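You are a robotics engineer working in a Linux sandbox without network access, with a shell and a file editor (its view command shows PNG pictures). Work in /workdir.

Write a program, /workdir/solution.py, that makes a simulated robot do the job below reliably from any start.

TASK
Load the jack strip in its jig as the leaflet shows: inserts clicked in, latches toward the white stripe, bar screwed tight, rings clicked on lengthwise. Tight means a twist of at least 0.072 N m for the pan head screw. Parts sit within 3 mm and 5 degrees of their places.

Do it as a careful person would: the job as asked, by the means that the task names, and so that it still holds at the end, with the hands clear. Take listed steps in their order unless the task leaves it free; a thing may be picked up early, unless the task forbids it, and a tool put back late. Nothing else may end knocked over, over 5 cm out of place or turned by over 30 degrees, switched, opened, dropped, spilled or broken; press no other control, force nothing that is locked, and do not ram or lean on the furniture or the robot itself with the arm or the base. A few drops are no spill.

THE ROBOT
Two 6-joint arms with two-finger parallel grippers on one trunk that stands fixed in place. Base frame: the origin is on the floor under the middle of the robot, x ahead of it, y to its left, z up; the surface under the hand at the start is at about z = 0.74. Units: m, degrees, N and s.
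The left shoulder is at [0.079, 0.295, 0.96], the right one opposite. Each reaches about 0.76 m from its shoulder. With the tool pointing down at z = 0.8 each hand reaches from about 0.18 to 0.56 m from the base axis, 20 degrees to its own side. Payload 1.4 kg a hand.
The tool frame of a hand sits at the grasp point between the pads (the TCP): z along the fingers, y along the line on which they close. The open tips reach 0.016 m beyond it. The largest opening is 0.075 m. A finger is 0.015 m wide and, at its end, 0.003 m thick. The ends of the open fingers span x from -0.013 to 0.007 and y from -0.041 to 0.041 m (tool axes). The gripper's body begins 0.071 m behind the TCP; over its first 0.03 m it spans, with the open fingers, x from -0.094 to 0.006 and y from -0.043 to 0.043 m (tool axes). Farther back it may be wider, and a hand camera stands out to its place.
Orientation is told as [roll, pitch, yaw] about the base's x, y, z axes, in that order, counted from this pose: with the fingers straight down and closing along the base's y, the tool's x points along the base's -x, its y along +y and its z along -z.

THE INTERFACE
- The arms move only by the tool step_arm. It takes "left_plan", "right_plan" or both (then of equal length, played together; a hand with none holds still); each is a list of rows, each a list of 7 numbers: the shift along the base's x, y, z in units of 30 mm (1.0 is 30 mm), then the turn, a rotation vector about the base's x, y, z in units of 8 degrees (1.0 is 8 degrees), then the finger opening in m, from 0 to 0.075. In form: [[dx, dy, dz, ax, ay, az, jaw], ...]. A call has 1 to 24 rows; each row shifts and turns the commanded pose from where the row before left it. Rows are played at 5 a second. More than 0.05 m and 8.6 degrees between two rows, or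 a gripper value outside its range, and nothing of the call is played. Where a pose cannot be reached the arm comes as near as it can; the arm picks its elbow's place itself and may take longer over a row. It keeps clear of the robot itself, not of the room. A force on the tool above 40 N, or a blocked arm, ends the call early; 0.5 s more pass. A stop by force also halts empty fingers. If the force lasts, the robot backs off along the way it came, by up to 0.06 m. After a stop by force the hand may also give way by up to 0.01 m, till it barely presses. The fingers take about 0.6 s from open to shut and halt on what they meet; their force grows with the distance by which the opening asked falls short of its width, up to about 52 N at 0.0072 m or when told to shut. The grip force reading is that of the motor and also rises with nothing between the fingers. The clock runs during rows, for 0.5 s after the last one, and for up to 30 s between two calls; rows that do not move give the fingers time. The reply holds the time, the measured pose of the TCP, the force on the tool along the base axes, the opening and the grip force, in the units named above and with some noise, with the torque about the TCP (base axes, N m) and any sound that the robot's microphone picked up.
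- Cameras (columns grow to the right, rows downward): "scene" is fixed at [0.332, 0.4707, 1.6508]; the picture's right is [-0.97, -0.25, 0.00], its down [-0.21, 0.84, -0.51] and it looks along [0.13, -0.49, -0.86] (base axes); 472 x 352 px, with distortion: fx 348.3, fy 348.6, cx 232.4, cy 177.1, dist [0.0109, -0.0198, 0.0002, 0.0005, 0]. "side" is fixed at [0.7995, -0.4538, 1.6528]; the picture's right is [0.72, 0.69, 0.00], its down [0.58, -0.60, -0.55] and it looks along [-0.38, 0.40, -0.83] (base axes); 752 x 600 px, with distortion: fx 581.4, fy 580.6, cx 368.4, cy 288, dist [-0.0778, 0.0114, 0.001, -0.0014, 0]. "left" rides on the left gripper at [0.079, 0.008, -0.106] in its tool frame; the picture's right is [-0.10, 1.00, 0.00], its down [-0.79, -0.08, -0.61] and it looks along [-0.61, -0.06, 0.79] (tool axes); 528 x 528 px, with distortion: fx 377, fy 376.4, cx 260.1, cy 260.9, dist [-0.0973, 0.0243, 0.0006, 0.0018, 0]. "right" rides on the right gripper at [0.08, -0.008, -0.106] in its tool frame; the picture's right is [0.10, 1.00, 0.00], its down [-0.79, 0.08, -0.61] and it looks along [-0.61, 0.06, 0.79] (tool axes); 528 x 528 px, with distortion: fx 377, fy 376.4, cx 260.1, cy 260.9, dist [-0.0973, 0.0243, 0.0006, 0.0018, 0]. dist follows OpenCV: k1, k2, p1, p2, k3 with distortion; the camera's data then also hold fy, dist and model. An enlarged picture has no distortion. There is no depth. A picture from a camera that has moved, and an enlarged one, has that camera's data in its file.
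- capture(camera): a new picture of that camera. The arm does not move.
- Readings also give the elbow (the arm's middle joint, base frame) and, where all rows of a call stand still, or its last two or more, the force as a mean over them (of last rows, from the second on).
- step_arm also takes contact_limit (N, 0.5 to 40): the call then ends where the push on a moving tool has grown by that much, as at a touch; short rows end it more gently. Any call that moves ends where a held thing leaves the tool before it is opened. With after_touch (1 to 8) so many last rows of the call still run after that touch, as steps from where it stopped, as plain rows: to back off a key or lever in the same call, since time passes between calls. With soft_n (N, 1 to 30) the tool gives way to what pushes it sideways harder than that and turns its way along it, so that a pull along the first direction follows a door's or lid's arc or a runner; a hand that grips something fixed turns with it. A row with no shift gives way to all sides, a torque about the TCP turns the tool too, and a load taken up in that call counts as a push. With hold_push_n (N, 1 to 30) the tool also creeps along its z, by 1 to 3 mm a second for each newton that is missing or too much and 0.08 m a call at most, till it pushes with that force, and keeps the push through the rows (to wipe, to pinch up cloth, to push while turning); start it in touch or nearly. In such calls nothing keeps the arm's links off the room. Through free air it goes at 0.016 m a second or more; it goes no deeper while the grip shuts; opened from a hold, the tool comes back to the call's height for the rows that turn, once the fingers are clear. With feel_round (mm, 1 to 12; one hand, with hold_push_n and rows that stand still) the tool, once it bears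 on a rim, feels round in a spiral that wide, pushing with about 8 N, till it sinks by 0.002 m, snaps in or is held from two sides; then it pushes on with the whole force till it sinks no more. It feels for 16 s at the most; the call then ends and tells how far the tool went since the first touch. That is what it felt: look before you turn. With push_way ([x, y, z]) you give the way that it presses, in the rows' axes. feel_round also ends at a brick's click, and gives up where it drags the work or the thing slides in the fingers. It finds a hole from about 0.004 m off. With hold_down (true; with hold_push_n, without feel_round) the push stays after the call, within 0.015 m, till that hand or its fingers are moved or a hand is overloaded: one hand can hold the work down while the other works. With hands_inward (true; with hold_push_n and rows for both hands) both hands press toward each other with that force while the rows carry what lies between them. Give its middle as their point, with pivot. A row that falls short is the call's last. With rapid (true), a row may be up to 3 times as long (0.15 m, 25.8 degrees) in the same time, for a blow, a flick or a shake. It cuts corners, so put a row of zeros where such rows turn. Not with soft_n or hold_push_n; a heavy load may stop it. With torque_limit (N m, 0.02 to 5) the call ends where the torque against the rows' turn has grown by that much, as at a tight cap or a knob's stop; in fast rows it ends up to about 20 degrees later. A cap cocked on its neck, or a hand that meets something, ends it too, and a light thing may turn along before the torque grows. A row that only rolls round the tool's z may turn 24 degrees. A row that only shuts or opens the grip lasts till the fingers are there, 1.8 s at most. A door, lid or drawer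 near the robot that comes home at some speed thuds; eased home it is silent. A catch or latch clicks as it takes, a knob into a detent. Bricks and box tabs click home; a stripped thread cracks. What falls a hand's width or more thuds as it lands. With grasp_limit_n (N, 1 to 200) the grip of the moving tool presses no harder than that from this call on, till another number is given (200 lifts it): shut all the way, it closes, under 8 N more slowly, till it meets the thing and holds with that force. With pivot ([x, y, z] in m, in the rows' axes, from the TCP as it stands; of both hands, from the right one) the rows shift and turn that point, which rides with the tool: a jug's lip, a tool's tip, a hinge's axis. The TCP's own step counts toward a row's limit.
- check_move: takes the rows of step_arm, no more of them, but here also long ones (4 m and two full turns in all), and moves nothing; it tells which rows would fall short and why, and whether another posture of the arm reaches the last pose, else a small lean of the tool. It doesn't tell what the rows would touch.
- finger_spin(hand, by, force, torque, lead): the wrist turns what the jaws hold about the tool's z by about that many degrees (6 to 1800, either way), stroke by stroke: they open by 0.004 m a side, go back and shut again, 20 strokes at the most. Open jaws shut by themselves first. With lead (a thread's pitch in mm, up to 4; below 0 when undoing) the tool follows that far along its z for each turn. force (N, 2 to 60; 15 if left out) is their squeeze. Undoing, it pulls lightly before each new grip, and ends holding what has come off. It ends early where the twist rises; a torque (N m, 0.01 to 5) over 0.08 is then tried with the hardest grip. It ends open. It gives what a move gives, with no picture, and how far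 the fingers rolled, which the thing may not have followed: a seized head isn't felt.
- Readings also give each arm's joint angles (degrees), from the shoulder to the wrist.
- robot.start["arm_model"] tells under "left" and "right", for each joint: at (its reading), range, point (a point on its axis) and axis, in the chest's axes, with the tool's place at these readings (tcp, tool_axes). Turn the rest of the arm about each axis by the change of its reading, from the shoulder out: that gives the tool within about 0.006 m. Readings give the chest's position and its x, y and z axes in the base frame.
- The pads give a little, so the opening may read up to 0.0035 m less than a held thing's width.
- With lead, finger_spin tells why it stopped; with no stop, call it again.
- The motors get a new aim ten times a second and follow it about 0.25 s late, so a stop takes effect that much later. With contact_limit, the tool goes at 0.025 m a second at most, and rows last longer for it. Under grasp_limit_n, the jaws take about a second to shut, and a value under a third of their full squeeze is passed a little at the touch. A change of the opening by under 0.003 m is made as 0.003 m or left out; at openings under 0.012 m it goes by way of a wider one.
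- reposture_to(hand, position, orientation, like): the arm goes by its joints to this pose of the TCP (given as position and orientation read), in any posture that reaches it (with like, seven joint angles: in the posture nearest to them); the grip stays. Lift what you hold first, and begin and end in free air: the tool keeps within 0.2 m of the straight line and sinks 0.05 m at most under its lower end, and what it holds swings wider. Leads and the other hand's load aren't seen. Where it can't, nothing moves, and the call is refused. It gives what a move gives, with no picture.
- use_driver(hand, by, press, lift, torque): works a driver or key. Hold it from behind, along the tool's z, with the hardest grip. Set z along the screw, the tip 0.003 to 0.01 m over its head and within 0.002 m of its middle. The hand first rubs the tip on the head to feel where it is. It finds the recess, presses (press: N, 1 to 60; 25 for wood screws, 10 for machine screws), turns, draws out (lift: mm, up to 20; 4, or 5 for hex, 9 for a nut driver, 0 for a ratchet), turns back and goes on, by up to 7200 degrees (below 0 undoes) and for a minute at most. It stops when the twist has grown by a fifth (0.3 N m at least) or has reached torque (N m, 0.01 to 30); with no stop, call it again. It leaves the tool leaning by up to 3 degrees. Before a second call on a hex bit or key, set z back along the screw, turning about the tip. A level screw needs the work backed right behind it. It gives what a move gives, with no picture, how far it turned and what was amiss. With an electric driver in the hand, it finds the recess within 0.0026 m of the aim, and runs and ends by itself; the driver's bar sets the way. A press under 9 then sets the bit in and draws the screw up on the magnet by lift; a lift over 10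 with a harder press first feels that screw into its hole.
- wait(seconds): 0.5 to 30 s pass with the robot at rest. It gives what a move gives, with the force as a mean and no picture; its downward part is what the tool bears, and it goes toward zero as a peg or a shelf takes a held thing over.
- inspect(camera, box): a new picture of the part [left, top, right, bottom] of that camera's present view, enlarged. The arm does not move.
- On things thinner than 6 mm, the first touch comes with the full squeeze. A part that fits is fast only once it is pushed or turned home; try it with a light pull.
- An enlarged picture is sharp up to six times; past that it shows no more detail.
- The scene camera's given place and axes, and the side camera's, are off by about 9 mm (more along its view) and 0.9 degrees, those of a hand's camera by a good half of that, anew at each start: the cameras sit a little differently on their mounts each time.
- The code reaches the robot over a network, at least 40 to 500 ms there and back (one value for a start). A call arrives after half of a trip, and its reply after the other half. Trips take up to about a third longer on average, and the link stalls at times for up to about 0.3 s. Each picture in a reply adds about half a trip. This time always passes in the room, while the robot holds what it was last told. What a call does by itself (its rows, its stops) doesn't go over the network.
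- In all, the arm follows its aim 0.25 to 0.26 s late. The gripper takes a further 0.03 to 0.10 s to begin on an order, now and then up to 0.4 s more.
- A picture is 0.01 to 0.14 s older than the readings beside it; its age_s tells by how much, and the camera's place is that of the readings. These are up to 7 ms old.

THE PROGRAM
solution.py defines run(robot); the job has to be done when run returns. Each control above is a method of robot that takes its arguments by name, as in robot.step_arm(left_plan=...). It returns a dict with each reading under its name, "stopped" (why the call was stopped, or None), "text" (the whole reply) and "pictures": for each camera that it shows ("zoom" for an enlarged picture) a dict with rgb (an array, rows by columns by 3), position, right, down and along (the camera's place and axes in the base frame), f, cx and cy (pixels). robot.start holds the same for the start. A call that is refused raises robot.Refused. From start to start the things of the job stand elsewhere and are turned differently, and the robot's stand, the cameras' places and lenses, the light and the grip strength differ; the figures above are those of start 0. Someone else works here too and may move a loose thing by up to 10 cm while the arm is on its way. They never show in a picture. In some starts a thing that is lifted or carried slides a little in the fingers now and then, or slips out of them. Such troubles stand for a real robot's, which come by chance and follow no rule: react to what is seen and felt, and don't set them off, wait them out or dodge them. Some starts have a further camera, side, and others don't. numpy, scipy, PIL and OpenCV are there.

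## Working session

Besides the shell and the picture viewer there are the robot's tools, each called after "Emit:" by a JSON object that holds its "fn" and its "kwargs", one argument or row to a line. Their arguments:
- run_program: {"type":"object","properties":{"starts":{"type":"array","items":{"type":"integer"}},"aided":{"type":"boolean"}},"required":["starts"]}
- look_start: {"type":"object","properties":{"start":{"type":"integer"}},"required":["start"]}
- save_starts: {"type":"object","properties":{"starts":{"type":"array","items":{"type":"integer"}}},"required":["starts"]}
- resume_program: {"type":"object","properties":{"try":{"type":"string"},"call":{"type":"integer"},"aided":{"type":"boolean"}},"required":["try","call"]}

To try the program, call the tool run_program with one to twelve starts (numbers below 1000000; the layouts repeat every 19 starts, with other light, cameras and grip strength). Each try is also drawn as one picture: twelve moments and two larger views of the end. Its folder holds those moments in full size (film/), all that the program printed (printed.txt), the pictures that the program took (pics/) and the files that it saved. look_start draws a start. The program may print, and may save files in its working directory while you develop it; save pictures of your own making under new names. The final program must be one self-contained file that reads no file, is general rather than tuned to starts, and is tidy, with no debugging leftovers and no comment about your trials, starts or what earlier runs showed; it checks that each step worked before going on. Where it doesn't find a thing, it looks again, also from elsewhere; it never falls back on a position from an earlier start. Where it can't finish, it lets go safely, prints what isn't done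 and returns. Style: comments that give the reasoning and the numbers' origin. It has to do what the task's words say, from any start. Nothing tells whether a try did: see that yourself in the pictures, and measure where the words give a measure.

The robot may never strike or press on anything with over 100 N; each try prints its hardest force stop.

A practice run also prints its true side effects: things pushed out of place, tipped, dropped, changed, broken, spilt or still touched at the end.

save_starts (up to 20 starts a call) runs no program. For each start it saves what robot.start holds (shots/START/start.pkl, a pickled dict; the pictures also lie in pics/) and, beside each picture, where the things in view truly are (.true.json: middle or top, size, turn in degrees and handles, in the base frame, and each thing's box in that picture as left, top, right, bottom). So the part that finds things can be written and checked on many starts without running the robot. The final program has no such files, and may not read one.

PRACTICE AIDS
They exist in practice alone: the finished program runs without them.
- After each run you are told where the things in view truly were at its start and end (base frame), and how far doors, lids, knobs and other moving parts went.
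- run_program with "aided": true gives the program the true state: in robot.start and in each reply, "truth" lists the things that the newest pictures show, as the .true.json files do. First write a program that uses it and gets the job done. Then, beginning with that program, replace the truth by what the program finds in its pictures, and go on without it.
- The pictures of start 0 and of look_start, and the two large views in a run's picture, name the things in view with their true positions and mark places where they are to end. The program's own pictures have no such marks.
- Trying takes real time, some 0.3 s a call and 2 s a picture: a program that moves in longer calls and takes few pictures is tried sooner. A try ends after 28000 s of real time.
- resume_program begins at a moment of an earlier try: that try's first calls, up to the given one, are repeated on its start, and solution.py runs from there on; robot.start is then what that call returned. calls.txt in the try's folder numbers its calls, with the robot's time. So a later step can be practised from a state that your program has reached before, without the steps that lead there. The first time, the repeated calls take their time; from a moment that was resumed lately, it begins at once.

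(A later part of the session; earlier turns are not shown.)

```bash
cd /workdir && cat src/00_head.py src/05_dev.py src/10_geometry.py src/20_shapes.py src/30_parts.py
```

```text
import copy
import itertools

import cv2
import numpy as np
from scipy.optimize import least_squares
from scipy.spatial import ConvexHull
from scipy.spatial.transform import Rotation

import pickle, time  #DEV
np.set_printoptions(suppress=True, linewidth=250, precision=2)  #DEV
U = np.array([1e3, 1e3, 1e3, 57.3, 57.3, 57.3])  #DEV
DEV = dict(lines=[], pics=[], fits=[], calls=[], clock=0.0, echo=False, n=0)  #DEV
def log(*a):  #DEV
    line = '%6.1f c%d ' % (DEV['clock'], len(DEV['calls'])) + ' '.join('%.2f' % x if isinstance(x, float) else str(x) for x in a)  #DEV
    DEV['lines'].append(line)  #DEV
    if DEV['echo']: print(line)  #DEV
def trace(arm, rows, options):  #DEV
    r = arm.reply  #DEV
    extra = [l for l in r['text'].split('\n') if not l.startswith(('left_', 'right_', 'chest', 'clock', 'left joints', 'right joints'))]  #DEV
    log('  mv', arm.side[0], rows, (arm.tool[:3, 3] * 1e3).round(1), 'lag', (gap(arm.reading, arm.command) * U).round(1), 'F', arm.force, 'T', r[arm.side + '_ft_torque'], 'jaw', arm.opening * 1e3, r[arm.side + '_grasp_force'], options or '', r['stopped'] or '', extra or '')  #DEV
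def numbered(arm, data, picture):  #DEV
    picture.number = len(DEV['pics'])  #DEV
    DEV['pics'].append(dict(call=len(DEV['calls']), side=arm.side, data={k: v for k, v in data.items() if k != 'rgb'}, camera=picture.camera, tool=arm.tool, opening=arm.opening))  #DEV
    return picture  #DEV
def noted(tag, picture, kind, frame, score, others=(), **more):  #DEV
    DEV['fits'].append(dict(tag=tag, pic=picture.number, kind=kind, frame=frame, score=score, others=[(t.kind, t.frame) for t in others], **more))  #DEV
    log('  fit', tag, 'p%d' % picture.number, kind, (gap(frame, np.eye(4)) * U).round(1), float(score), *[v for k, v in more.items() if isinstance(v, (float, str))])  #DEV
class Recorder:  #DEV
    def __init__(s, robot): s.robot, s.start, s.Refused = robot, robot.start, robot.Refused  #DEV
    def __getattr__(s, name):  #DEV
        def call(**k):  #DEV
            r = getattr(s.robot, name)(**k)  #DEV
            DEV['clock'] = r.get('clock') or DEV['clock']  #DEV
            DEV['calls'].append((name, k, dict(r, pictures={c: {a: b for a, b in p.items() if a != 'rgb'} for c, p in r.get('pictures', {}).items()})))  #DEV
            for t in r.get('truth') or []:  #DEV
                now = (t.get('centre'), t.get('yaw'), t.get('tilt'))  #DEV
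                if (t['name'], str(now)) not in DEV.setdefault('told', set()): DEV['told'].add((t['name'], str(now))); log('  TRUE', t['name'], *now)  #DEV
            return r  #DEV
        return call  #DEV
    def save(s):  #DEV
        open('log.txt', 'w').write('\n'.join(DEV['lines']) + '\n')  #DEV
        pickle.dump(dict(DEV, start=s.start), open('dev.pkl', 'wb'))  #DEV
# ---------------------------------------------------------------------------
# Poses (4 x 4 matrices, metres)
# ---------------------------------------------------------------------------

MM = 0.001
X, Y, Z = np.eye(3)
FINGERS_DOWN = np.diag([-1.0, 1.0, -1.0])   # tool axes at orientation [0, 0, 0]


def unit(v):
    return v / np.maximum(np.linalg.norm(v, axis=-1, keepdims=True), 1e-12)


def turn(vector):
    """Rotation matrix of a rotation vector."""
    return cv2.Rodrigues(np.asarray(vector, float))[0]


def turn_vector(matrix):
    return Rotation.from_matrix(matrix).as_rotvec()


def pose(rotation=None, position=(0, 0, 0)):
    out = np.eye(4)
    if rotation is not None:
        out[:3, :3] = rotation
    out[:3, 3] = position
    return out


def shift(x=0.0, y=0.0, z=0.0):
    return pose(None, (x, y, z))


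def spin(axis, degrees):
    return pose(turn(np.radians(degrees) * np.asarray(axis)))


def inverse(frame):
    return pose(frame[:3, :3].T, -frame[:3, :3].T @ frame[:3, 3])


def carry(frame, points):
    return np.asarray(points) @ frame[:3, :3].T + frame[:3, 3]


def gap(goal, frame):
    """Shift and rotation vector, in the outer axes, that take frame to goal; also for stacks of frames."""
    rotation = goal[..., :3, :3] @ np.swapaxes(frame[..., :3, :3], -1, -2)
    return np.concatenate([goal[..., :3, 3] - frame[..., :3, 3], turn_vector(rotation)], -1)


def stepped(frame, step):
    """The opposite of gap: frame after such a shift and rotation."""
    return pose(turn(step[3:]) @ frame[:3, :3], frame[:3, 3] + step[:3])


def angle_between(a, b):
    return np.degrees(np.arccos(np.clip(unit(a) @ unit(b), -1, 1)))


def spread(mm, degrees):
    """Standard deviations of a pose; each part is one number or one for each axis."""
    return np.r_[np.broadcast_to(mm, 3) * MM, np.radians(np.broadcast_to(degrees, 3))]


# ---------------------------------------------------------------------------
# Shapes: unions of convex pieces, given in millimetres
# ---------------------------------------------------------------------------

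# Typical colours. They only tell which way the colour should change across an
# edge, so another light or colour cast does no harm.
COLOURS = {
    "table": (118, 135, 114), "black": (55, 55, 58), "white": (215, 215, 210),
    "wood": (185, 145, 85), "blue": (40, 85, 165), "yellow": (190, 160, 30),
    "red": (160, 35, 35), "green": (30, 130, 60), "brass": (165, 130, 45),
    "steel": (155, 153, 152), "orange": (215, 100, 35), "hole": (60, 60, 60),
    "shiny": (150, 150, 150), "recess": (150, 150, 150), "unknown": (110, 110, 110),
}
PAINTS = list(COLOURS)


class Piece:
    """The convex hull of some points, of one colour."""

    def __init__(self, points, paint, edges=True):
        points = np.asarray(points, float) * MM
        hull = ConvexHull(points)
        self.paint = PAINTS.index(paint)
        self.points = points[hull.vertices]
        self.planes = np.unique(hull.equations.round(7), axis=0)
        self.middle = (points.min(0) + points.max(0)) / 2
        self.radius = np.linalg.norm(points - self.middle, axis=1).max()
        # The hull comes in triangles: only sides between different planes are edges.
        self.edges = [points[np.delete(triangle, corner)]
                      for face, triangle in enumerate(hull.simplices)
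                      for corner, other in enumerate(hull.neighbors[face])
                      if edges and other > face
                      and hull.equations[face, :3] @ hull.equations[other, :3] < 0.9999]

    def cast(self, origin, rays):
        slope = rays @ self.planes[:, :3].T + 1e-15
        reach = -(self.planes[:, :3] @ origin + self.planes[:, 3]) / slope
        entries = np.where(slope < 0, reach, -np.inf)
        entry = entries.max(1)
        hit = (entry > 0) & (entry < np.where(slope > 0, reach, np.inf).min(1))
        return np.where(hit, entry, np.inf), self.planes[entries.argmax(1), :3]


class Lettering:
    """White print on the plane z = 0, from a mask whose rows run along x and columns along y."""

    def __init__(self, mask, corner, step):
        self.paint = PAINTS.index("white")
        self.mask, self.corner, self.step = mask, np.array(corner) * MM, step * MM
        self.height = 0.2 * MM   # the print is on a thin label
        self.edges = []
        for contour in cv2.findContours(mask, cv2.RETR_LIST, cv2.CHAIN_APPROX_NONE)[0]:
            flat = cv2.approxPolyDP(contour, 0.1 / step, True)[:, 0, ::-1] * self.step + self.corner
            loop = np.c_[flat, np.full(len(flat), self.height)]
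            self.edges += list(np.stack([loop, np.roll(loop, 1, 0)], 1))
        self.points = np.vstack(self.edges)
        self.middle = self.points.mean(0)
        self.radius = np.linalg.norm(self.points - self.middle, axis=1).max()

    def cast(self, origin, rays):
        reach = (self.height - origin[2]) / (rays[:, 2] + 1e-15)
        cells = ((origin[:2] + reach[:, None] * rays[:, :2] - self.corner) / self.step).round()
        cells = np.clip(cells, 0, np.array(self.mask.shape) - 1).astype(int)
        hit = (reach > 0) & (self.mask[cells[:, 0], cells[:, 1]] > 0)
        return np.where(hit, reach, np.inf), np.tile(Z, (len(rays), 1))


class Shape:
    def __init__(self, pieces):
        self.pieces = pieces
        self.edges = np.array([edge for piece in pieces for edge in piece.edges])
        self.points = np.vstack([piece.points for piece in pieces])
        self.middles = np.array([piece.middle for piece in pieces])
        self.radii = np.array([piece.radius for piece in pieces])

    def cloud(self, spacing):
        """Points along all edges."""
        return np.vstack([np.linspace(a, b, int(np.linalg.norm(b - a) / spacing) + 2) for a, b in self.edges])

    def cast(self, origin, rays):
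        """Distance, paint and face normal where unit rays first meet the shape."""
        distance = np.full(len(rays), np.inf)
        paint = np.zeros(len(rays), int)
        normal = np.zeros((len(rays), 3))
        to_middles = self.middles - origin
        # Only the rays through a piece's bounding ball need the full test.
        passing = (to_middles @ rays.T) ** 2 > ((to_middles ** 2).sum(1) - self.radii ** 2)[:, None]
        for index in np.flatnonzero(passing.any(1)):
            near = np.flatnonzero(passing[index])
            reach, facing = self.pieces[index].cast(origin, rays[near])
            first = reach < distance[near]
            distance[near[first]], normal[near[first]] = reach[first], facing[first]
            paint[near[first]] = self.pieces[index].paint
        return distance, paint, normal


def block(xs, ys, zs, bevel=0.0):
    """Corner points of a box whose edges are bevelled."""
    corners = np.array(list(itertools.product(xs, ys, zs)), float)
    inward = np.sign(corners.mean(0) - corners) * bevel
    return np.vstack([corners + inward * (1 - axis) for axis in np.eye(3)])


def prism(outline, zs):
    return [(x, y, z) for x, y in outline for z in zs]


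def lathe(profile, sides=16, at=(0, 0), phase=0.0):
    """Points of a turned part; profile lists (radius, z)."""
    angles = 2 * np.pi * (np.arange(sides) + phase) / sides
    return [(at[0] + r * np.cos(a), at[1] + r * np.sin(a), z) for r, z in profile for a in angles]


def pierced(xs, ys, at, profile, paint, sides=16, phase=0.0):
    """A plate round a hole, as convex sectors; profile lists the hole's (radius, z)."""
    heights = [min(z for _, z in profile), max(z for _, z in profile)]
    low, high = np.array([min(xs), min(ys)]) - at, np.array([max(xs), max(ys)]) - at
    corners = np.array(list(itertools.product(xs, ys))) - np.array(at, float)
    pieces = []
    for k in range(sides):
        angles = 2 * np.pi * (np.array([k, k + 1]) + phase) / sides
        ways = np.c_[np.cos(angles), np.sin(angles)] + 1e-12
        rim = [way * np.where(way > 0, high / way, low / way).min() for way in ways]
        rim += [c for c in corners if (np.arctan2(c[1], c[0]) - angles[0]) % (2 * np.pi) < 2 * np.pi / sides]
        wall = [(*(at + r * way), z) for way in ways for r, z in profile]
        pieces.append(Piece(wall + prism(np.add(rim, at), heights), paint))
    return pieces


# ---------------------------------------------------------------------------
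# The parts. All sizes were measured by fitting these shapes to close-up
# pictures; the ports' pitch sets the scale.
# ---------------------------------------------------------------------------

# The leaflet: the colour for each of the ports 1 to 10, and its three insert steps.
LOADING = ("blue", "yellow", "white", "blue", "green", "red", "blue", "white", "yellow", "green")
INSERT_STEPS = (("blue",), ("red", "yellow"), ("green", "white"))

COUNTS = {"bar": 1, "screw": 2, "ring": 2, "holder": 2, **{colour: LOADING.count(colour) for colour in LOADING}}

LENGTHS = {"bar": 238.8, "holder": 100.0}
PITCH = 19.5
PORTS = [(4.5 - port) * PITCH for port in range(10)]
POST = 112.0            # from the strip's middle to each screw
POCKET_FLOOR = 35.3     # the bar rests this high above the plate
NOSE = 7.4              # an insert enters its port this deep
INSERT_TOPS = {"blue": 29.45, "yellow": 29.45, "red": 29.45, "green": 31.5, "white": 19.45}
BAR_HEIGHT, BAR_TAB = 11.0, 3.0
RING_HOLE = 48.6        # from the bar's middle to each ring
SCREW_HEAD, SCREW_SHANK = 4.15, 10.0
RING_PEG = 7.0
FINGERTIP = 12.8        # beyond the tool's origin, as pictures show it
PAD = 16.0              # the pads touch this far beyond it, as the robot's description says
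WIDE_OPEN = 0.075

# The port numbers as pen strokes, in tenths of a millimetre to the right and upward.
DIGITS = {
    "1": "-17,20 1,29 0,-27 | -17,-27 17,-27",
    "2": "-18,20 -9,28 6,28 14,19 11,6 -15,-17 -21,-27 16,-28",
    "3": "-18,20 -6,29 11,26 15,10 -3,0 16,-10 13,-26 -7,-30 -19,-19",
    "4": "9,-29 10,29 3,28 -24,-14 20,-15",
    "5": "13,28 -16,28 -18,2 3,7 16,-2 13,-23 -5,-29 -20,-19",
    "6": "13,23 2,29 -13,24 -20,0 -13,-25 1,-30 14,-23 15,-2 2,5 -16,-2",
    "7": "-20,29 17,28 -2,-5 -9,-29",
    "8": "-6,-1 -19,17 -9,29 10,28 16,15 6,5 -19,-7 -15,-27 8,-30 18,-15 5,4",
    "9": "-17,-22 -5,-30 11,-24 18,1 11,25 -4,29 -18,21 -16,-3 7,-6 12,10",
    "0": "-2,29 -14,23 -17,-2 -13,-24 1,-30 13,-22 16,0 13,22 3,29",
}


def port_numbers():
    """Without its numbers the strip looks the same when shifted by one port."""
    corner, step = np.array([-22.0, -100.0]), 0.05
    mask = np.zeros((220, 4000), np.uint8)
    for port, y in enumerate(PORTS):
        number = str(port + 1)
        for place, digit in enumerate(number):
            middle = np.array([-16.75, y - 5.0 * (place - (len(number) - 1) / 2)])
            for stroke in DIGITS[digit].split("|"):
                right, up = np.array([point.split(",") for point in stroke.split()], float).T / 10
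                cells = (np.c_[up, -right] + middle - corner) / step
                cv2.polylines(mask, [cells[:, ::-1].round().astype(np.int32)], False, 1, int(1.2 / step))
    return Lettering(mask, corner, step)


def make_strip():
    """Origin: top middle of the plate; x toward the stripe, y toward port 1. With its jig."""
    lead, half_x, half_y, cut = 0.9, 8.17, 7.41, 3.14   # a port, its chamfer and its two keyed corners
    wall = ((lead, 0), (0, -lead), (0, -8))
    pieces = [port_numbers(),
              Piece(block((14.95, 20.7), (-100.15, 100.15), (-1, 0.05)), "white"),
              Piece(block((-42.65, 42.65), (-150, 150), (-28, -8), 2.5), "wood")]
    for above, below in zip([None] + PORTS, PORTS + [None]):
        rib = [(101.8, 0), (101.8, -8)] if above is None else [(above - half_y - out, z) for out, z in wall]
        rib += [(-101.8, 0), (-101.8, -8)] if below is None else [(below + half_y + out, z) for out, z in wall]
        pieces.append(Piece([(x, y, z) for x in (-12, 12) for y, z in rib], "black"))
    for s in (-1, 1):
        rail = [(22, 0), (22, -8)] + [(half_x + out, z) for out, z in wall]
        pieces.append(Piece([(s * x, y, z) for y in (-101.8, 101.8) for x, z in rail], "black"))
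        for y in PORTS:
            key = [(u - half_x, y + s * (half_y - v), z) for out, z in wall
                   for far in [cut + 1.5 - 1.414 * out] for u, v in ((-1.5, -1.5), (far, -1.5), (-1.5, far))]
            pieces.append(Piece(key, "black"))
        floor, top = POCKET_FLOOR, POCKET_FLOOR + 4
        end = [(block((-22, 22), (101.8, 127), (-8, -2)), "black"),
               (block((-11.75, 11.75), (POST - 7.9, POST + 7.9), (-8, 30.4), 1), "black"),
               (block((-12, 12), (POST - 8, POST + 11.4), (29.4, floor)), "black"),
               ([(x, POST + y, z) for x in (-12, 12) for y, z in
                 ((11.4, floor), (11.4, top), (9.4, top), (7.9, top - 1.5), (7.9, floor))], "black"),
               (block((-35, 35), (127.4, 145), (-10, -0.8), 1.2), "wood"),
               (block((-12, 12), (150, 172), (-28, -24)), "unknown")]   # the bracket that holds the jig down
        for t in (-1, 1):
            end += [([(t * x, POST + y, z) for y in (-8, 7.9) for x, z in
                      ((12, floor), (12, top), (9.85, top), (8.35, top - 1.5), (8.35, floor))], "black"),
                    (block((t * 22.5, t * 35), (102, 127.4), (-10, -0.8), 1.2), "wood")]
        pieces += [Piece(np.multiply(points, (1, s, 1)), paint) for points, paint in end]
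    return Shape(pieces)


def make_insert(colour):
    """Origin: middle of the nose's underside; x toward the latch."""
    top = INSERT_TOPS[colour]
    nose = [(x, s * y) for x, y in ((8.05, 7.25), (-5.05, 7.25), (-8.05, 4.25)) for s in (-1, 1)]
    latch = [(x, y, z) for y in (-4.5, 4.5) for x, z in ((9.5, 8.4), (10.8, 8.4), (11.85, 18), (9.5, 18))]
    pieces = [Piece(block((-10.5, 10.5), (-8.2, 8.2), (NOSE, top), 1), colour),
              Piece(prism(nose, (0, NOSE + 1)), colour), Piece(latch, colour)]
    if colour == "white":       # coax coupler: nut, barrel and core
        pieces += [Piece(lathe([(6.5, top - 1), (6.5, 21.6), (5.7, 22.4)], 6, phase=0.5), "brass"),
                   Piece(lathe([(4.7, top), (4.7, 32.15), (3.5, 33.35)], 10, phase=0.5), "brass"),
                   Piece(lathe([(3.06, top), (3.06, 33.55)], 10, phase=0.5), "white")]
    for s in (-1, 1):
        if colour == "green":   # fibre coupler: two dust caps
            pieces.append(Piece(block((-4.06, 4.06), (s * 0.7, s * 6.3), (top - 1, 32.6), 0.4), "white"))
        elif colour != "white":  # jack: two rows of teeth
            pieces += [Piece(block((x - 1.55, x + 1.55), (s * 2.9, s * 7.9), (top - 1, 30.25), 0.45), "white")
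                       for x in np.arange(-2, 3) * 4.2]
            pieces.append(Piece(block((-8.4, 8.4), (s * 3.1, s * 7.7), (top - 1, 29.55)), "black"))
    return Shape(pieces)


def make_bar():
    """Origin: middle of the underside; y along the bar."""
    square = [(1.414 * half, z) for half, z in ((3.27, 0), (3.27, BAR_HEIGHT - 1), (4.27, BAR_HEIGHT))]
    round_hole = [(3.0, 0), (3.0, BAR_TAB - 0.7), (3.7, BAR_TAB)]
    pieces = []
    for s in (-1, 1):
        pieces += pierced((-8.05, 8.05), (s * 99.7, s * 119.4), (0, s * POST), round_hole, "steel", 12)
        pieces += pierced((-8.05, 8.05), (0, s * 99.7), (0, s * RING_HOLE), square, "steel", 4, 0.5)
        pieces.append(Piece(lathe(square[:2], 4, (0, s * RING_HOLE), 0.5), "hole"))   # its walls look dark
    return Shape(pieces)


def make_ring():
    """Origin: middle of the base's underside, above the peg; x along the ring."""
    boxes = [((-15, 15), (-6, 6), (0, 4.1)), ((-3.1, 3.1), (-3.1, 3.1), (-RING_PEG, 2))]
    for s in (-1, 1):
        boxes += [((s * 15, s * 11.05), (-6, 6), (4.1, 22.25)), ((s * 15, s * 1.55), (-6, 6), (22.25, 26.2))]
    return Shape([Piece(block(*box, 0.93), "orange") for box in boxes])


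def make_screw():
    """Origin: middle of the head's underside."""
    return Shape([Piece(lathe([(4.5, 0), (4.5, SCREW_HEAD - 1.1), (3.5, SCREW_HEAD)], 20), "shiny"),
                  Piece(lathe([(2.87, 1), (2.87, SCREW_HEAD + 0.01)], 20), "recess"),
                  Piece(lathe([(2.5, -SCREW_SHANK), (2.5, 1)]), "shiny")])


def make_holder():
    """The block that holds the rings or the screws. Origin: middle of its top; y along it."""
    return Shape([Piece(block((-17, 17), (-50, 50), (-11, 0), 0.3), "wood"),
                  Piece(block((-17, 17), (-72, 72), (-15.5, -10)), "unknown")])   # its foot and brackets


def finger_pieces(opening, paint):
    """In the tool's frame. The side toward the camera is straight, the back slopes at 45 degrees."""
    def section(up, thick, back_thick, inset=0.0):
        inner, z = opening / MM / 2 - 0.76 + 0.066 * up, FINGERTIP - up
        front, back = 7.0 - 0.033 * up - inset, -5.1 - 1.0 * up
        return [(front, inner, z), (front, inner + thick - 0.7, z), (front - 0.7, inner + thick, z),
                (back, inner, z), (back, inner + back_thick, z)]

    knee = section(24.1, 6.7, 5)
    halves = section(0, 3.1, 3.1, 0.5) + section(0.5, 3.6, 3.6) + knee, knee + section(66, 22.6, 10)
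    return [Piece(np.multiply(half, (1, s, 1)), paint) for half in halves for s in (-1, 1)]


def make_hand(opening):
    """What the hand hides from its own camera."""
    body = Piece(block((-94, 6), (-90, 90), (-101, -50)), "unknown")
    return Shape(finger_pieces(opening, "unknown") + [body])


SHAPES = {colour: make_insert(colour) for colour in INSERT_TOPS}
SHAPES.update(strip=make_strip(), bar=make_bar(), ring=make_ring(), screw=make_screw(), holder=make_holder(),
              fingers=Shape(finger_pieces(WIDE_OPEN, "black")))
```

```bash
cd /workdir && cat src/40_vision.py src/45_colours.py src/50_arm.py
```

```text
# ---------------------------------------------------------------------------
# Fitting shapes to pictures by their edges
# ---------------------------------------------------------------------------

def tones(rgb):
    """Log brightness and two log colour ratios: differences in them survive a change of light."""
    r, g, b = np.moveaxis(np.log(np.asarray(rgb, np.float32) + 20), -1, 0)   # 20 tames dark grain
    return np.stack([(r + g + b) / 3, r - g, (r + g) / 2 - b], -1).astype(np.float32)


PAINT_TONES = tones(list(COLOURS.values()))


class Picture:
    """A picture without distortion, its camera's frame, and the (shape, frame) of what blocks its view."""

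    def __init__(self, data, camera, blinds=()):
        self.rgb, self.f = data["rgb"], data["f"]
        self.centre = np.array([data["cx"], data["cy"]])
        self.size = np.array(self.rgb.shape[1::-1])
        self.tones = tones(cv2.GaussianBlur(self.rgb.astype(np.float32), (0, 0), 0.7))
        self.camera, self.blinds = camera, list(blinds)

    @property
    def eye(self):
        return self.camera[:3, 3]

    def pixels(self, points):
        seen = carry(inverse(self.camera), points)
        return seen[..., :2] / np.maximum(seen[..., 2:], 1e-3) * self.f + self.centre

    def holds(self, pixels):
        return (pixels > 3).all(-1) & (pixels < self.size - 4).all(-1)

    def rays(self, pixels):
        flat = (np.asarray(pixels, float) - self.centre) / self.f
        return unit(np.concatenate([flat, np.ones_like(flat[..., :1])], -1)) @ self.camera[:3, :3].T

    def places(self, pixels, height):
        """Where the rays through pixels cross a level plane."""
        rays = self.rays(pixels)
        return self.eye + rays * (height - self.eye[2]) / np.minimum(rays[..., 2:], -1e-3)

    def sample(self, pixels):
        return cv2.remap(self.tones, pixels.astype(np.float32), None, cv2.INTER_LINEAR,
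                         borderMode=cv2.BORDER_REPLICATE)


def cast_all(things, origin, rays):
    """Distance, paint and normal where rays first meet any of the (shape, frame) things."""
    distance, paint, normal = np.full(len(rays), 9.0), np.zeros(len(rays), int), np.zeros((len(rays), 3))
    for shape, frame in things:
        d, p, n = shape.cast(carry(inverse(frame), origin), rays @ frame[:3, :3])
        first = d < distance
        distance[first], paint[first], normal[first] = d[first], p[first], n[first]
    return distance, paint, normal


class Outline:
    """Points on those edges of a shape that a picture should show, given what else is in view."""

    def __init__(self, picture, shape, frame, others=(), spacing=5.0):
        ends = picture.pixels(carry(frame, shape.edges))
        counts = np.minimum(np.linalg.norm(ends[:, 1] - ends[:, 0], axis=1) / spacing + 0.6, 600).astype(int)
        edge = np.repeat(np.arange(len(counts)), counts)
        share = (np.arange(len(edge)) - (np.cumsum(counts) - counts)[edge] + 0.5) / counts[edge]
        points = shape.edges[edge, 0] + share[:, None] * (shape.edges[edge, 1] - shape.edges[edge, 0])
        seen = carry(frame, points)
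        pixels = picture.pixels(seen)
        inside = picture.holds(pixels)
        edge, points, seen, pixels = edge[inside], points[inside], seen[inside], pixels[inside]
        ahead = seen + 1e-4 * unit(shape.edges[edge, 1] - shape.edges[edge, 0]) @ frame[:3, :3].T
        across = unit(picture.pixels(ahead) - pixels)[:, ::-1] * (1, -1)
        # One ray at the point tells whether it is hidden, one to each side what meets there.
        rays = picture.rays(np.vstack([pixels, pixels - 0.4 * across, pixels + 0.4 * across]))
        distance, paint, normal = cast_all([(shape, frame), *others, *picture.blinds], picture.eye, rays)
        distance, paint, normal = distance.reshape(3, -1), paint.reshape(3, -1), normal.reshape(3, -1, 3)
        border = paint[1] != paint[2]
        crease = (normal[1] * normal[2]).sum(1) < 0.8
        keep = (distance[0] > np.linalg.norm(seen - picture.eye, axis=1) - 0.1 * MM) & (border | crease)
        keep &= (paint != PAINTS.index("unknown")).all(0)
        self.points, self.pixels, self.across = points[keep], pixels[keep], across[keep]
        # A mirroring face may be lighter or darker than its neighbour, but is hardly ever the same.
        self.shiny = (paint[1:, keep] == PAINTS.index("shiny")).any(0)
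        self.border = border[keep] | self.shiny
        self.edge = edge[keep]  #DEV
        self.change = unit(PAINT_TONES[paint[2, keep]] - PAINT_TONES[paint[1, keep]])

    def evidence(self, slopes):
        """From 0 to 1: how much colour slopes across the outline (points x places x 3) look like it."""
        strength = np.linalg.norm(slopes, axis=-1)
        agreement = np.einsum("npc,nc->np", slopes, self.change) / (strength + 1e-6)
        # A crease shows only as the light happens to fall, so it counts less than a change of colour.
        weight = np.where(self.border[:, None], np.clip(0.25 + 1.25 * agreement, 0, 1),
                          0.5 * (slopes[..., 0] / (strength + 1e-6)) ** 2)
        return np.maximum(weight, self.shiny[:, None]) * strength / (strength + 0.12)

    def profiles(self, picture, reach):
        """Offsets in pixels across the outline, and the evidence for an edge at each."""
        offsets = np.arange(-reach - 1, reach + 1.01, 0.5)
        line = self.pixels[:, None] + offsets[:, None] * self.across[:, None]
        along = (self.across[:, ::-1] * (1, -1))[:, None]
        values = sum(picture.sample(line + k * along) for k in (-1.5, 0, 1.5)) / 3
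        slopes = values[:, 4:] - values[:, :-4]
        # Only the crest of a slope is an edge: without this a strong edge would be several pixels wide.
        strength = np.linalg.norm(slopes, axis=-1)
        crest = strength / (cv2.dilate(strength, np.ones((1, 7), np.uint8)) + 1e-6)
        return offsets[2:-2], self.evidence(slopes) * crest ** 6


class Fit:
    """The frame near a guess at which a shape's edges lie on those of a picture.

    loose holds the guess's standard deviations along and about the world's axes, or is their
    covariance. score is the mean evidence on the colour borders, weight the inverse covariance
    that the picture alone gives.
    """

    def __init__(self, picture, shape, guess, loose, others=(), reaches=(10, 4), start=None):
        self.frame = guess if start is None else start
        self.score, self.count, self.weight = 0.0, 0, np.zeros((6, 6))
        for reach in reaches:
            self.outline = Outline(picture, shape, self.frame, others)
            if self.outline.border.sum() < 8:
                self.score = 0.0
                return
            self._settle(picture, guess, np.linalg.inv(loose if loose.ndim == 2 else np.diag(loose ** 2)), reach)

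    def _settle(self, picture, guess, prior, reach):
        outline = self.outline
        offsets, evidence = outline.profiles(picture, reach)
        # Each point is drawn to the edges near it; "near" narrows from round to round.
        for width in np.geomspace(reach / 2, 0.7, 12):
            now = ((picture.pixels(carry(self.frame, outline.points)) - outline.pixels) * outline.across).sum(1)
            nearness = np.exp(-0.5 * ((offsets - now[:, None]) / width) ** 2)
            pull = evidence ** 2 * nearness
            total = pull.sum(1) + 1e-9
            miss = pull @ offsets / total - now
            trust = total / (total + 0.3)
            seen = carry(inverse(picture.camera) @ self.frame, outline.points)
            slope = np.c_[outline.across, -(outline.across * seen[:, :2]).sum(1) / seen[:, 2]]
            slope = slope * (picture.f / seen[:, 2:]) @ picture.camera[:3, :3].T
            jacobian = np.c_[slope, np.cross(outline.points @ self.frame[:3, :3].T, slope)]
            # Neighbouring points err together, so each counts as if it were good to 3 widths only.
            weighted = jacobian.T * trust / (3 * width) ** 2
            self.weight = weighted @ jacobian
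            step = np.linalg.solve(self.weight + prior, weighted @ miss + prior @ gap(guess, self.frame))
            self.frame = stepped(self.frame, step)
        self.support = (evidence * np.exp(-0.5 * ((offsets - now[:, None]) / 1.2) ** 2)).max(1)
        self.score = self.support[outline.border].mean()
        self.count = int(outline.border.sum())


def slide(picture, shape, guess, reach, others=()):
    """The guess moved across the line of sight, by up to reach pixels, to where it matches best."""
    outline = Outline(picture, shape, guess, others, spacing=8.0)
    chosen = np.flatnonzero(outline.border)
    if len(chosen) < 8:
        return guess, 0.0
    chosen = chosen[np.linspace(0, len(chosen) - 1, min(len(chosen), 250)).astype(int)]
    outline.border, outline.shiny, outline.change = outline.border[chosen], outline.shiny[chosen], outline.change[chosen]
    stride = max(1.5, reach / 16)
    steps = np.arange(-(reach // stride), reach // stride + 1) * stride
    moves = np.array(list(itertools.product(steps, steps)))
    soft = cv2.GaussianBlur(picture.tones, (0, 0), 0.5 * stride)
    places = outline.pixels[chosen, None] + moves
    side = stride * outline.across[chosen, None]
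    before, after = (cv2.remap(soft, (places + k * side).astype(np.float32), None, cv2.INTER_LINEAR,
                               borderMode=cv2.BORDER_REPLICATE) for k in (-1, 1))
    scores = outline.evidence(after - before).mean(0)
    middle = outline.pixels[chosen].mean(0)
    old, new = picture.rays([middle, middle + moves[scores.argmax()]])
    distance = np.linalg.norm(carry(guess, outline.points[chosen].mean(0)) - picture.eye)
    return shift(*(new - old) * distance) @ guess, scores.max()


# Range of hue in degrees and least saturation of each paint once the light is evened out.
HUES = {"red": (-15, 14, 0.45), "orange": (17, 29, 0.55), "wood": (30, 41, 0.35), "yellow": (43, 60, 0.6),
        "green": (122, 150, 0.4), "blue": (200, 240, 0.4)}


def paint_masks(picture, table_colour):
    """Which pixels show which paint. The table serves as the reference for brightness and colour cast."""
    even = cv2.GaussianBlur(picture.rgb.astype(np.float32), (0, 0), 1) * COLOURS["table"] / table_colour
    hue, saturation, value = np.moveaxis(cv2.cvtColor(even.astype(np.float32), cv2.COLOR_RGB2HSV), -1, 0)
    lit = value > 35
    masks = {paint: ((hue - low) % 360 < high - low) & (saturation > least) & lit
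             for paint, (low, high, least) in HUES.items()}
    masks["table"] = (abs(hue - 110) < 30) & (saturation > 0.09) & (saturation < 0.32) & lit
    masks["white"] = masks["steel"] = masks["shiny"] = (saturation < 0.22) & ~masks["table"] & (value > 75)
    return masks


def blobs(picture, mask, height):
    """Middle, length, width (mm) and heading (degrees) of each patch of a mask, taken to lie at a height."""
    mask = cv2.morphologyEx(mask.astype(np.uint8), cv2.MORPH_OPEN, np.ones((3, 3)))
    mask = cv2.morphologyEx(mask, cv2.MORPH_CLOSE, np.ones((7, 7)))
    for contour in cv2.findContours(mask, cv2.RETR_EXTERNAL, cv2.CHAIN_APPROX_SIMPLE)[0]:
        rim = picture.places(contour[:, 0], height)[:, :2] / MM
        middle, sides, angle = cv2.minAreaRect(rim.astype(np.float32))
        yield np.r_[np.array(middle) * MM, height], max(sides), min(sides), angle + 90 * (sides[0] < sides[1])


def silhouette(picture, things, margin):
    """The pixels that (shape, frame) things cover, widened by margin pixels."""
    mask = np.zeros(picture.rgb.shape[:2], np.uint8)
    for shape, frame in things:
        for piece in shape.pieces:
            corners = np.clip(picture.pixels(carry(frame, piece.points)), -9999, 9999)
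            cv2.fillConvexPoly(mask, cv2.convexHull(corners.round().astype(np.int32)), 1)
    return cv2.dilate(mask, np.ones((2 * margin + 1,) * 2)) > 0


def best_fit(picture, shape, guesses, reach, loose, others=(), tries=3):
    """The best fit near any of several rough guesses, each up to reach pixels off."""
    slid = sorted((slide(picture, shape, guess, reach, others) for guess in guesses), key=lambda pair: -pair[1])
    fits = [Fit(picture, shape, slide(picture, shape, guess, 16, others)[0], loose, others, (16, 8, 4))
            for guess, _ in slid[:tries]]
    return max(fits, key=lambda fit: fit.score)


# ---------------------------------------------------------------------------
# The arms. The world's frame is the strip's: each arm learns from pictures of
# the strip where it stands and how far its readings are off.
# ---------------------------------------------------------------------------

TABLE = -28 * MM                # the jig holds the plate this far above the table
TABLE_IN_BASE = 0.74            # from the robot's description
JOINTS = [0, 1, 3, 4, 5, 6]     # the third of the seven angles belongs to no joint
ROW_UNITS = spread(30, 8)


class Trouble(Exception):
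    """A step did not work."""


def squared(frame):
    """A frame whose axes were given with few digits, made square again."""
    return pose(turn(turn_vector(frame[:3, :3])), frame[:3, 3])


def camera_frame(data):
    return squared(pose(np.array([data["right"], data["down"], data["along"]]).T, data["position"]))


class Chain:
    """An arm's joints as the robot describes them. Works on stacks of postures and frames."""

    def __init__(self, start, side):
        model = start["arm_model"][side]
        chest = pose(np.array(start["chest axes"]).T, start["chest position"])
        self.zero = np.radians(model["at"])[JOINTS]
        self.limits = np.radians(model["range"])[JOINTS].T
        self.limits[0, 2] = np.radians(20)   # the robot will not stretch its elbow any further
        self.tool = squared(chest @ pose(np.array(model["tool_axes"]).T, model["tcp"]))
        self.points = carry(chest, model["point"])[JOINTS]
        self.axes = unit(np.array(model["axis"])[JOINTS] @ chest[:3, :3].T)
        self.twists = np.zeros((6, 4, 4))
        self.twists[:, :3, :3] = np.cross(np.eye(3), self.axes[:, None])
        self.twists[:, :3, 3] = np.cross(self.points, self.axes)

    def forward(self, angles):
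        """The tool's frames and their Jacobians."""
        frames, axes, points = np.tile(np.eye(4), (len(angles), 1, 1)), [], []
        for twist, axis, point, angle in zip(self.twists, self.axes, self.points, (angles - self.zero).T):
            axes.append(frames[:, :3, :3] @ axis)
            points.append(frames[:, :3, :3] @ point + frames[:, :3, 3])
            angle = angle[:, None, None]
            frames = frames @ (np.eye(4) + np.sin(angle) * twist + (1 - np.cos(angle)) * (twist @ twist))
        frames = frames @ self.tool
        columns = np.concatenate([np.cross(axes, frames[:, :3, 3] - np.array(points)), axes], -1)
        return frames, np.moveaxis(columns, 0, -1)

    def solve(self, goals):
        """The postures nearest to the goals, whatever the joints' limits, and whether they reach them."""
        angles = np.tile(np.radians([0.0, 30, 80, 60, 90, 0]), (len(goals), 1))   # hand down, elbow up
        scale = np.array([1, 1, 1, 0.2, 0.2, 0.2])   # a radian counts as the hand's length
        open_ = np.arange(len(goals))
        for _ in range(22):
            if not len(open_):
                break
            frames, jacobians = self.forward(angles[open_])
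            misses, jacobians = gap(goals[open_], frames) * scale, jacobians * scale[:, None]
            flipped = np.swapaxes(jacobians, 1, 2)
            steps = np.linalg.solve(flipped @ jacobians + 1e-5 * np.eye(6), flipped @ misses[..., None])[..., 0]
            angles[open_] += steps * np.minimum(1, 0.5 / (np.abs(steps).max(1, keepdims=True) + 1e-12))
            angles[:, 2] = np.maximum(angles[:, 2], self.limits[0, 2])
            open_ = open_[np.linalg.norm(misses, axis=1) > 0.03 * MM]
        return angles, ~np.isin(np.arange(len(goals)), open_)


class Arm:
    # What is unknown about an arm, with the spread that each part was seen to have: the
    # strip's pose in the base frame, the zeros of the joints, and the camera's seat on the hand.
    DOUBTS = np.r_[spread((1000, 1000, 10), (0.4, 0.4, 1000)),
                   np.radians([0.5, 0.5, 0.5, 4, 2, 3]), spread(5, 0.4)]

    def __init__(self, robot, side):
        self.robot, self.side = robot, side
        self.outward = 1 if side == "left" else -1
        self.chain = Chain(robot.start, side)
        self._note(robot.start)
        self.command, self.jaw = self.reading, WIDE_OPEN
        self.lens = robot.start["pictures"][side]
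        self.given_mount = inverse(self.reading) @ camera_frame(self.lens)
        self.sightings, self.finger_sighting = [], None
        self.expected = np.r_[0, 0, TABLE_IN_BASE - TABLE, np.zeros(15)]
        self._assume(self.expected)

    # --- where the hand truly is

    def _assume(self, errors):
        self.errors = errors
        self.stand = inverse(stepped(pose(turn(errors[5] * Z)), np.r_[errors[:5], 0]))
        self.offsets = errors[6:12]
        self.mount = stepped(self.given_mount, errors[12:])

    def _angles(self, read_frame):
        return self.chain.solve(read_frame[None])[0][0]

    def placed(self, angles):
        """The true tool frames for postures as the motors read them."""
        return self.stand @ self.chain.forward(angles + self.offsets)[0]

    def postures(self, frames):
        """Motor angles for true tool frames, and the degrees left to the nearest limit (below 0: no way)."""
        angles, reached = self.chain.solve(inverse(self.stand) @ np.array(frames))
        angles = angles - self.offsets
        slack = np.minimum(angles - self.chain.limits[0], self.chain.limits[1] - angles).min(1)
        return angles, np.where(reached, np.degrees(slack), -90)

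    @property
    def tool(self):
        return self.placed(self._angles(self.reading)[None])[0]

    @property
    def aim(self):
        """Where the tool would be if the soft joints followed their command exactly."""
        return self.placed(self._angles(self.command)[None])[0]

    def anchor(self, error=None):
        """Takes out an error that a picture has shown at this posture; with none, goes back to the calibration."""
        if error is None:
            self._assume(self.errors)
        else:
            self.stand = inverse(error) @ self.stand

    def learn_fingers(self, picture, fit):
        self.finger_sighting = inverse(picture.camera) @ fit.frame
        self._calibrate()

    def learn_strip(self, picture, fit):
        # Play in the joints leaves about 0.7 mm and 0.13 degrees that no calibration explains.
        covariance = np.linalg.inv(fit.weight + np.eye(6)) + np.diag(spread(0.7, 0.13) ** 2)
        self.sightings.append((self._angles(self.reading), inverse(picture.camera) @ fit.frame,
                               np.linalg.inv(np.linalg.cholesky(covariance))))
        if len(self.sightings) == 1:
            strip = inverse(self.stand) @ fit.frame
            self.errors = np.r_[strip[:3, 3], 0, 0, np.arctan2(strip[1, 0], strip[0, 0]), self.errors[6:]]
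        self._calibrate()

    def _calibrate(self):
        def misses(errors):
            self._assume(errors)
            parts = [(errors - self.expected) / self.DOUBTS]
            if self.finger_sighting is not None:   # the fingers are fitted to about 0.3 mm
                parts.append((self.mount @ self.finger_sighting)[:3, 3] / (0.3 * MM))
            if self.sightings:
                angles, strips, scales = map(np.array, zip(*self.sightings))
                parts.append(scales @ gap(self.placed(angles) @ self.mount @ strips, np.eye(4))[..., None])
            return np.concatenate([part.ravel() for part in parts])

        self._assume(least_squares(misses, self.errors, loss="soft_l1", f_scale=2, max_nfev=40).x)
        log('calib', self.side, len(self.sightings), self.errors[:6] * U, np.degrees(self.offsets), self.errors[12:] * U, 'worst', np.abs(misses(self.errors)).max().round(1))  #DEV

    # --- moving

    def _note(self, reply):
        rotation = Rotation.from_euler("xyz", reply[f"{self.side}_orientation"], degrees=True).as_matrix()
        self.reading = pose(rotation @ FINGERS_DOWN, reply[f"{self.side}_position"])
        self.opening = reply[f"{self.side}_opening"]
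        self.force = np.array(reply[f"{self.side}_contact_force"])
        self.reply = reply

    def play(self, angles, jaw=None, pace=40, rest=0, **options):
        """Moves through postures, at most pace mm a row. Tells whether it got to the end."""
        self.jaw = self.jaw if jaw is None else float(np.clip(jaw, 0, WIDE_OPEN))
        rows = []
        for frame in self.chain.forward(np.clip(angles, *self.chain.limits))[0]:
            step = gap(frame, self.command)
            count = int(max(np.linalg.norm(step[:3]) / (pace * MM), np.linalg.norm(step[3:] / ROW_UNITS[3:]))) + 1
            rows += [[*(step / count / ROW_UNITS).tolist(), self.jaw]] * count
            self.command = frame
        rows += [[0.0] * 6 + [self.jaw]] * rest
        self.heard = ""
        for first in range(0, len(rows), 24):
            self._note(self.robot.step_arm(**{f"{self.side}_plan": rows[first:first + 24]}, **options))
            self.heard += self.reply["text"]
            trace(self, len(rows), options)  #DEV
            if self.reply["stopped"] or "out of reach" in self.reply["text"]:
                self.command = self.reading   # a call that ends early leaves the command where the tool is
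                return False
        return True

    def move(self, frame, **options):
        """Aims the tool at a true frame, along a straight line."""
        return self.play(self.postures([frame])[0], **options)

    def correct(self, frame, **options):
        """Changes the aim by what the tool lacks to a frame. Joints that stick and slip overshoot
        small steps by about as much again, so the first 2 mm and 0.6 degrees count half."""
        miss = gap(frame, self.tool)
        return self.move(stepped(self.aim, miss - np.clip(miss, -spread(2, 0.6), spread(2, 0.6)) / 2), **options)

    def rise(self, height, **options):
        return self.move(shift(z=height) @ self.aim, **options)

    def push(self, force, seconds=2, **options):
        """Presses straight down. The robot leaves its command where the tool has got to."""
        self.move(self.aim, rest=5 * seconds, hold_push_n=force, push_way=[0, 0, -1], **options)
        self.command = self.reading

    def grip(self, jaw, **options):
        self.move(self.aim, jaw=jaw, **options)

    # --- looking

    def look(self, point=None, width=None, past_fingers=True):
        """A picture about width metres wide at a point, or of the whole view."""
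        box = [0, 0, *(np.array(self.lens["rgb"].shape[1::-1]) - 1)]
        if point is not None:
            seen = carry(inverse(self.tool @ self.mount), point)
            flat = seen[:2] / seen[2]
            flat *= 1 + self.lens["dist"][0] * min(flat @ flat, 1)
            half = np.clip(width / seen[2] * self.lens["f"], box[2] / 6, box[2]) / 2   # sharp up to six times
            middle = np.clip(flat * self.lens["f"] + (self.lens["cx"], self.lens["cy"]), half, np.array(box[2:]) - half)
            box = [*(middle - half), *(middle + half)]
        data = self.robot.inspect(camera=self.side, box=[int(round(edge)) for edge in box])["pictures"]["zoom"]
        self.reading = camera_frame(data) @ inverse(self.given_mount)   # the arm may have crept since
        tool = self.tool
        blinds = [(make_hand(self.opening), tool)] if past_fingers else []
        return numbered(self, data, Picture(data, tool @ self.mount, blinds))  #DEV
        return Picture(data, tool @ self.mount, blinds)
```

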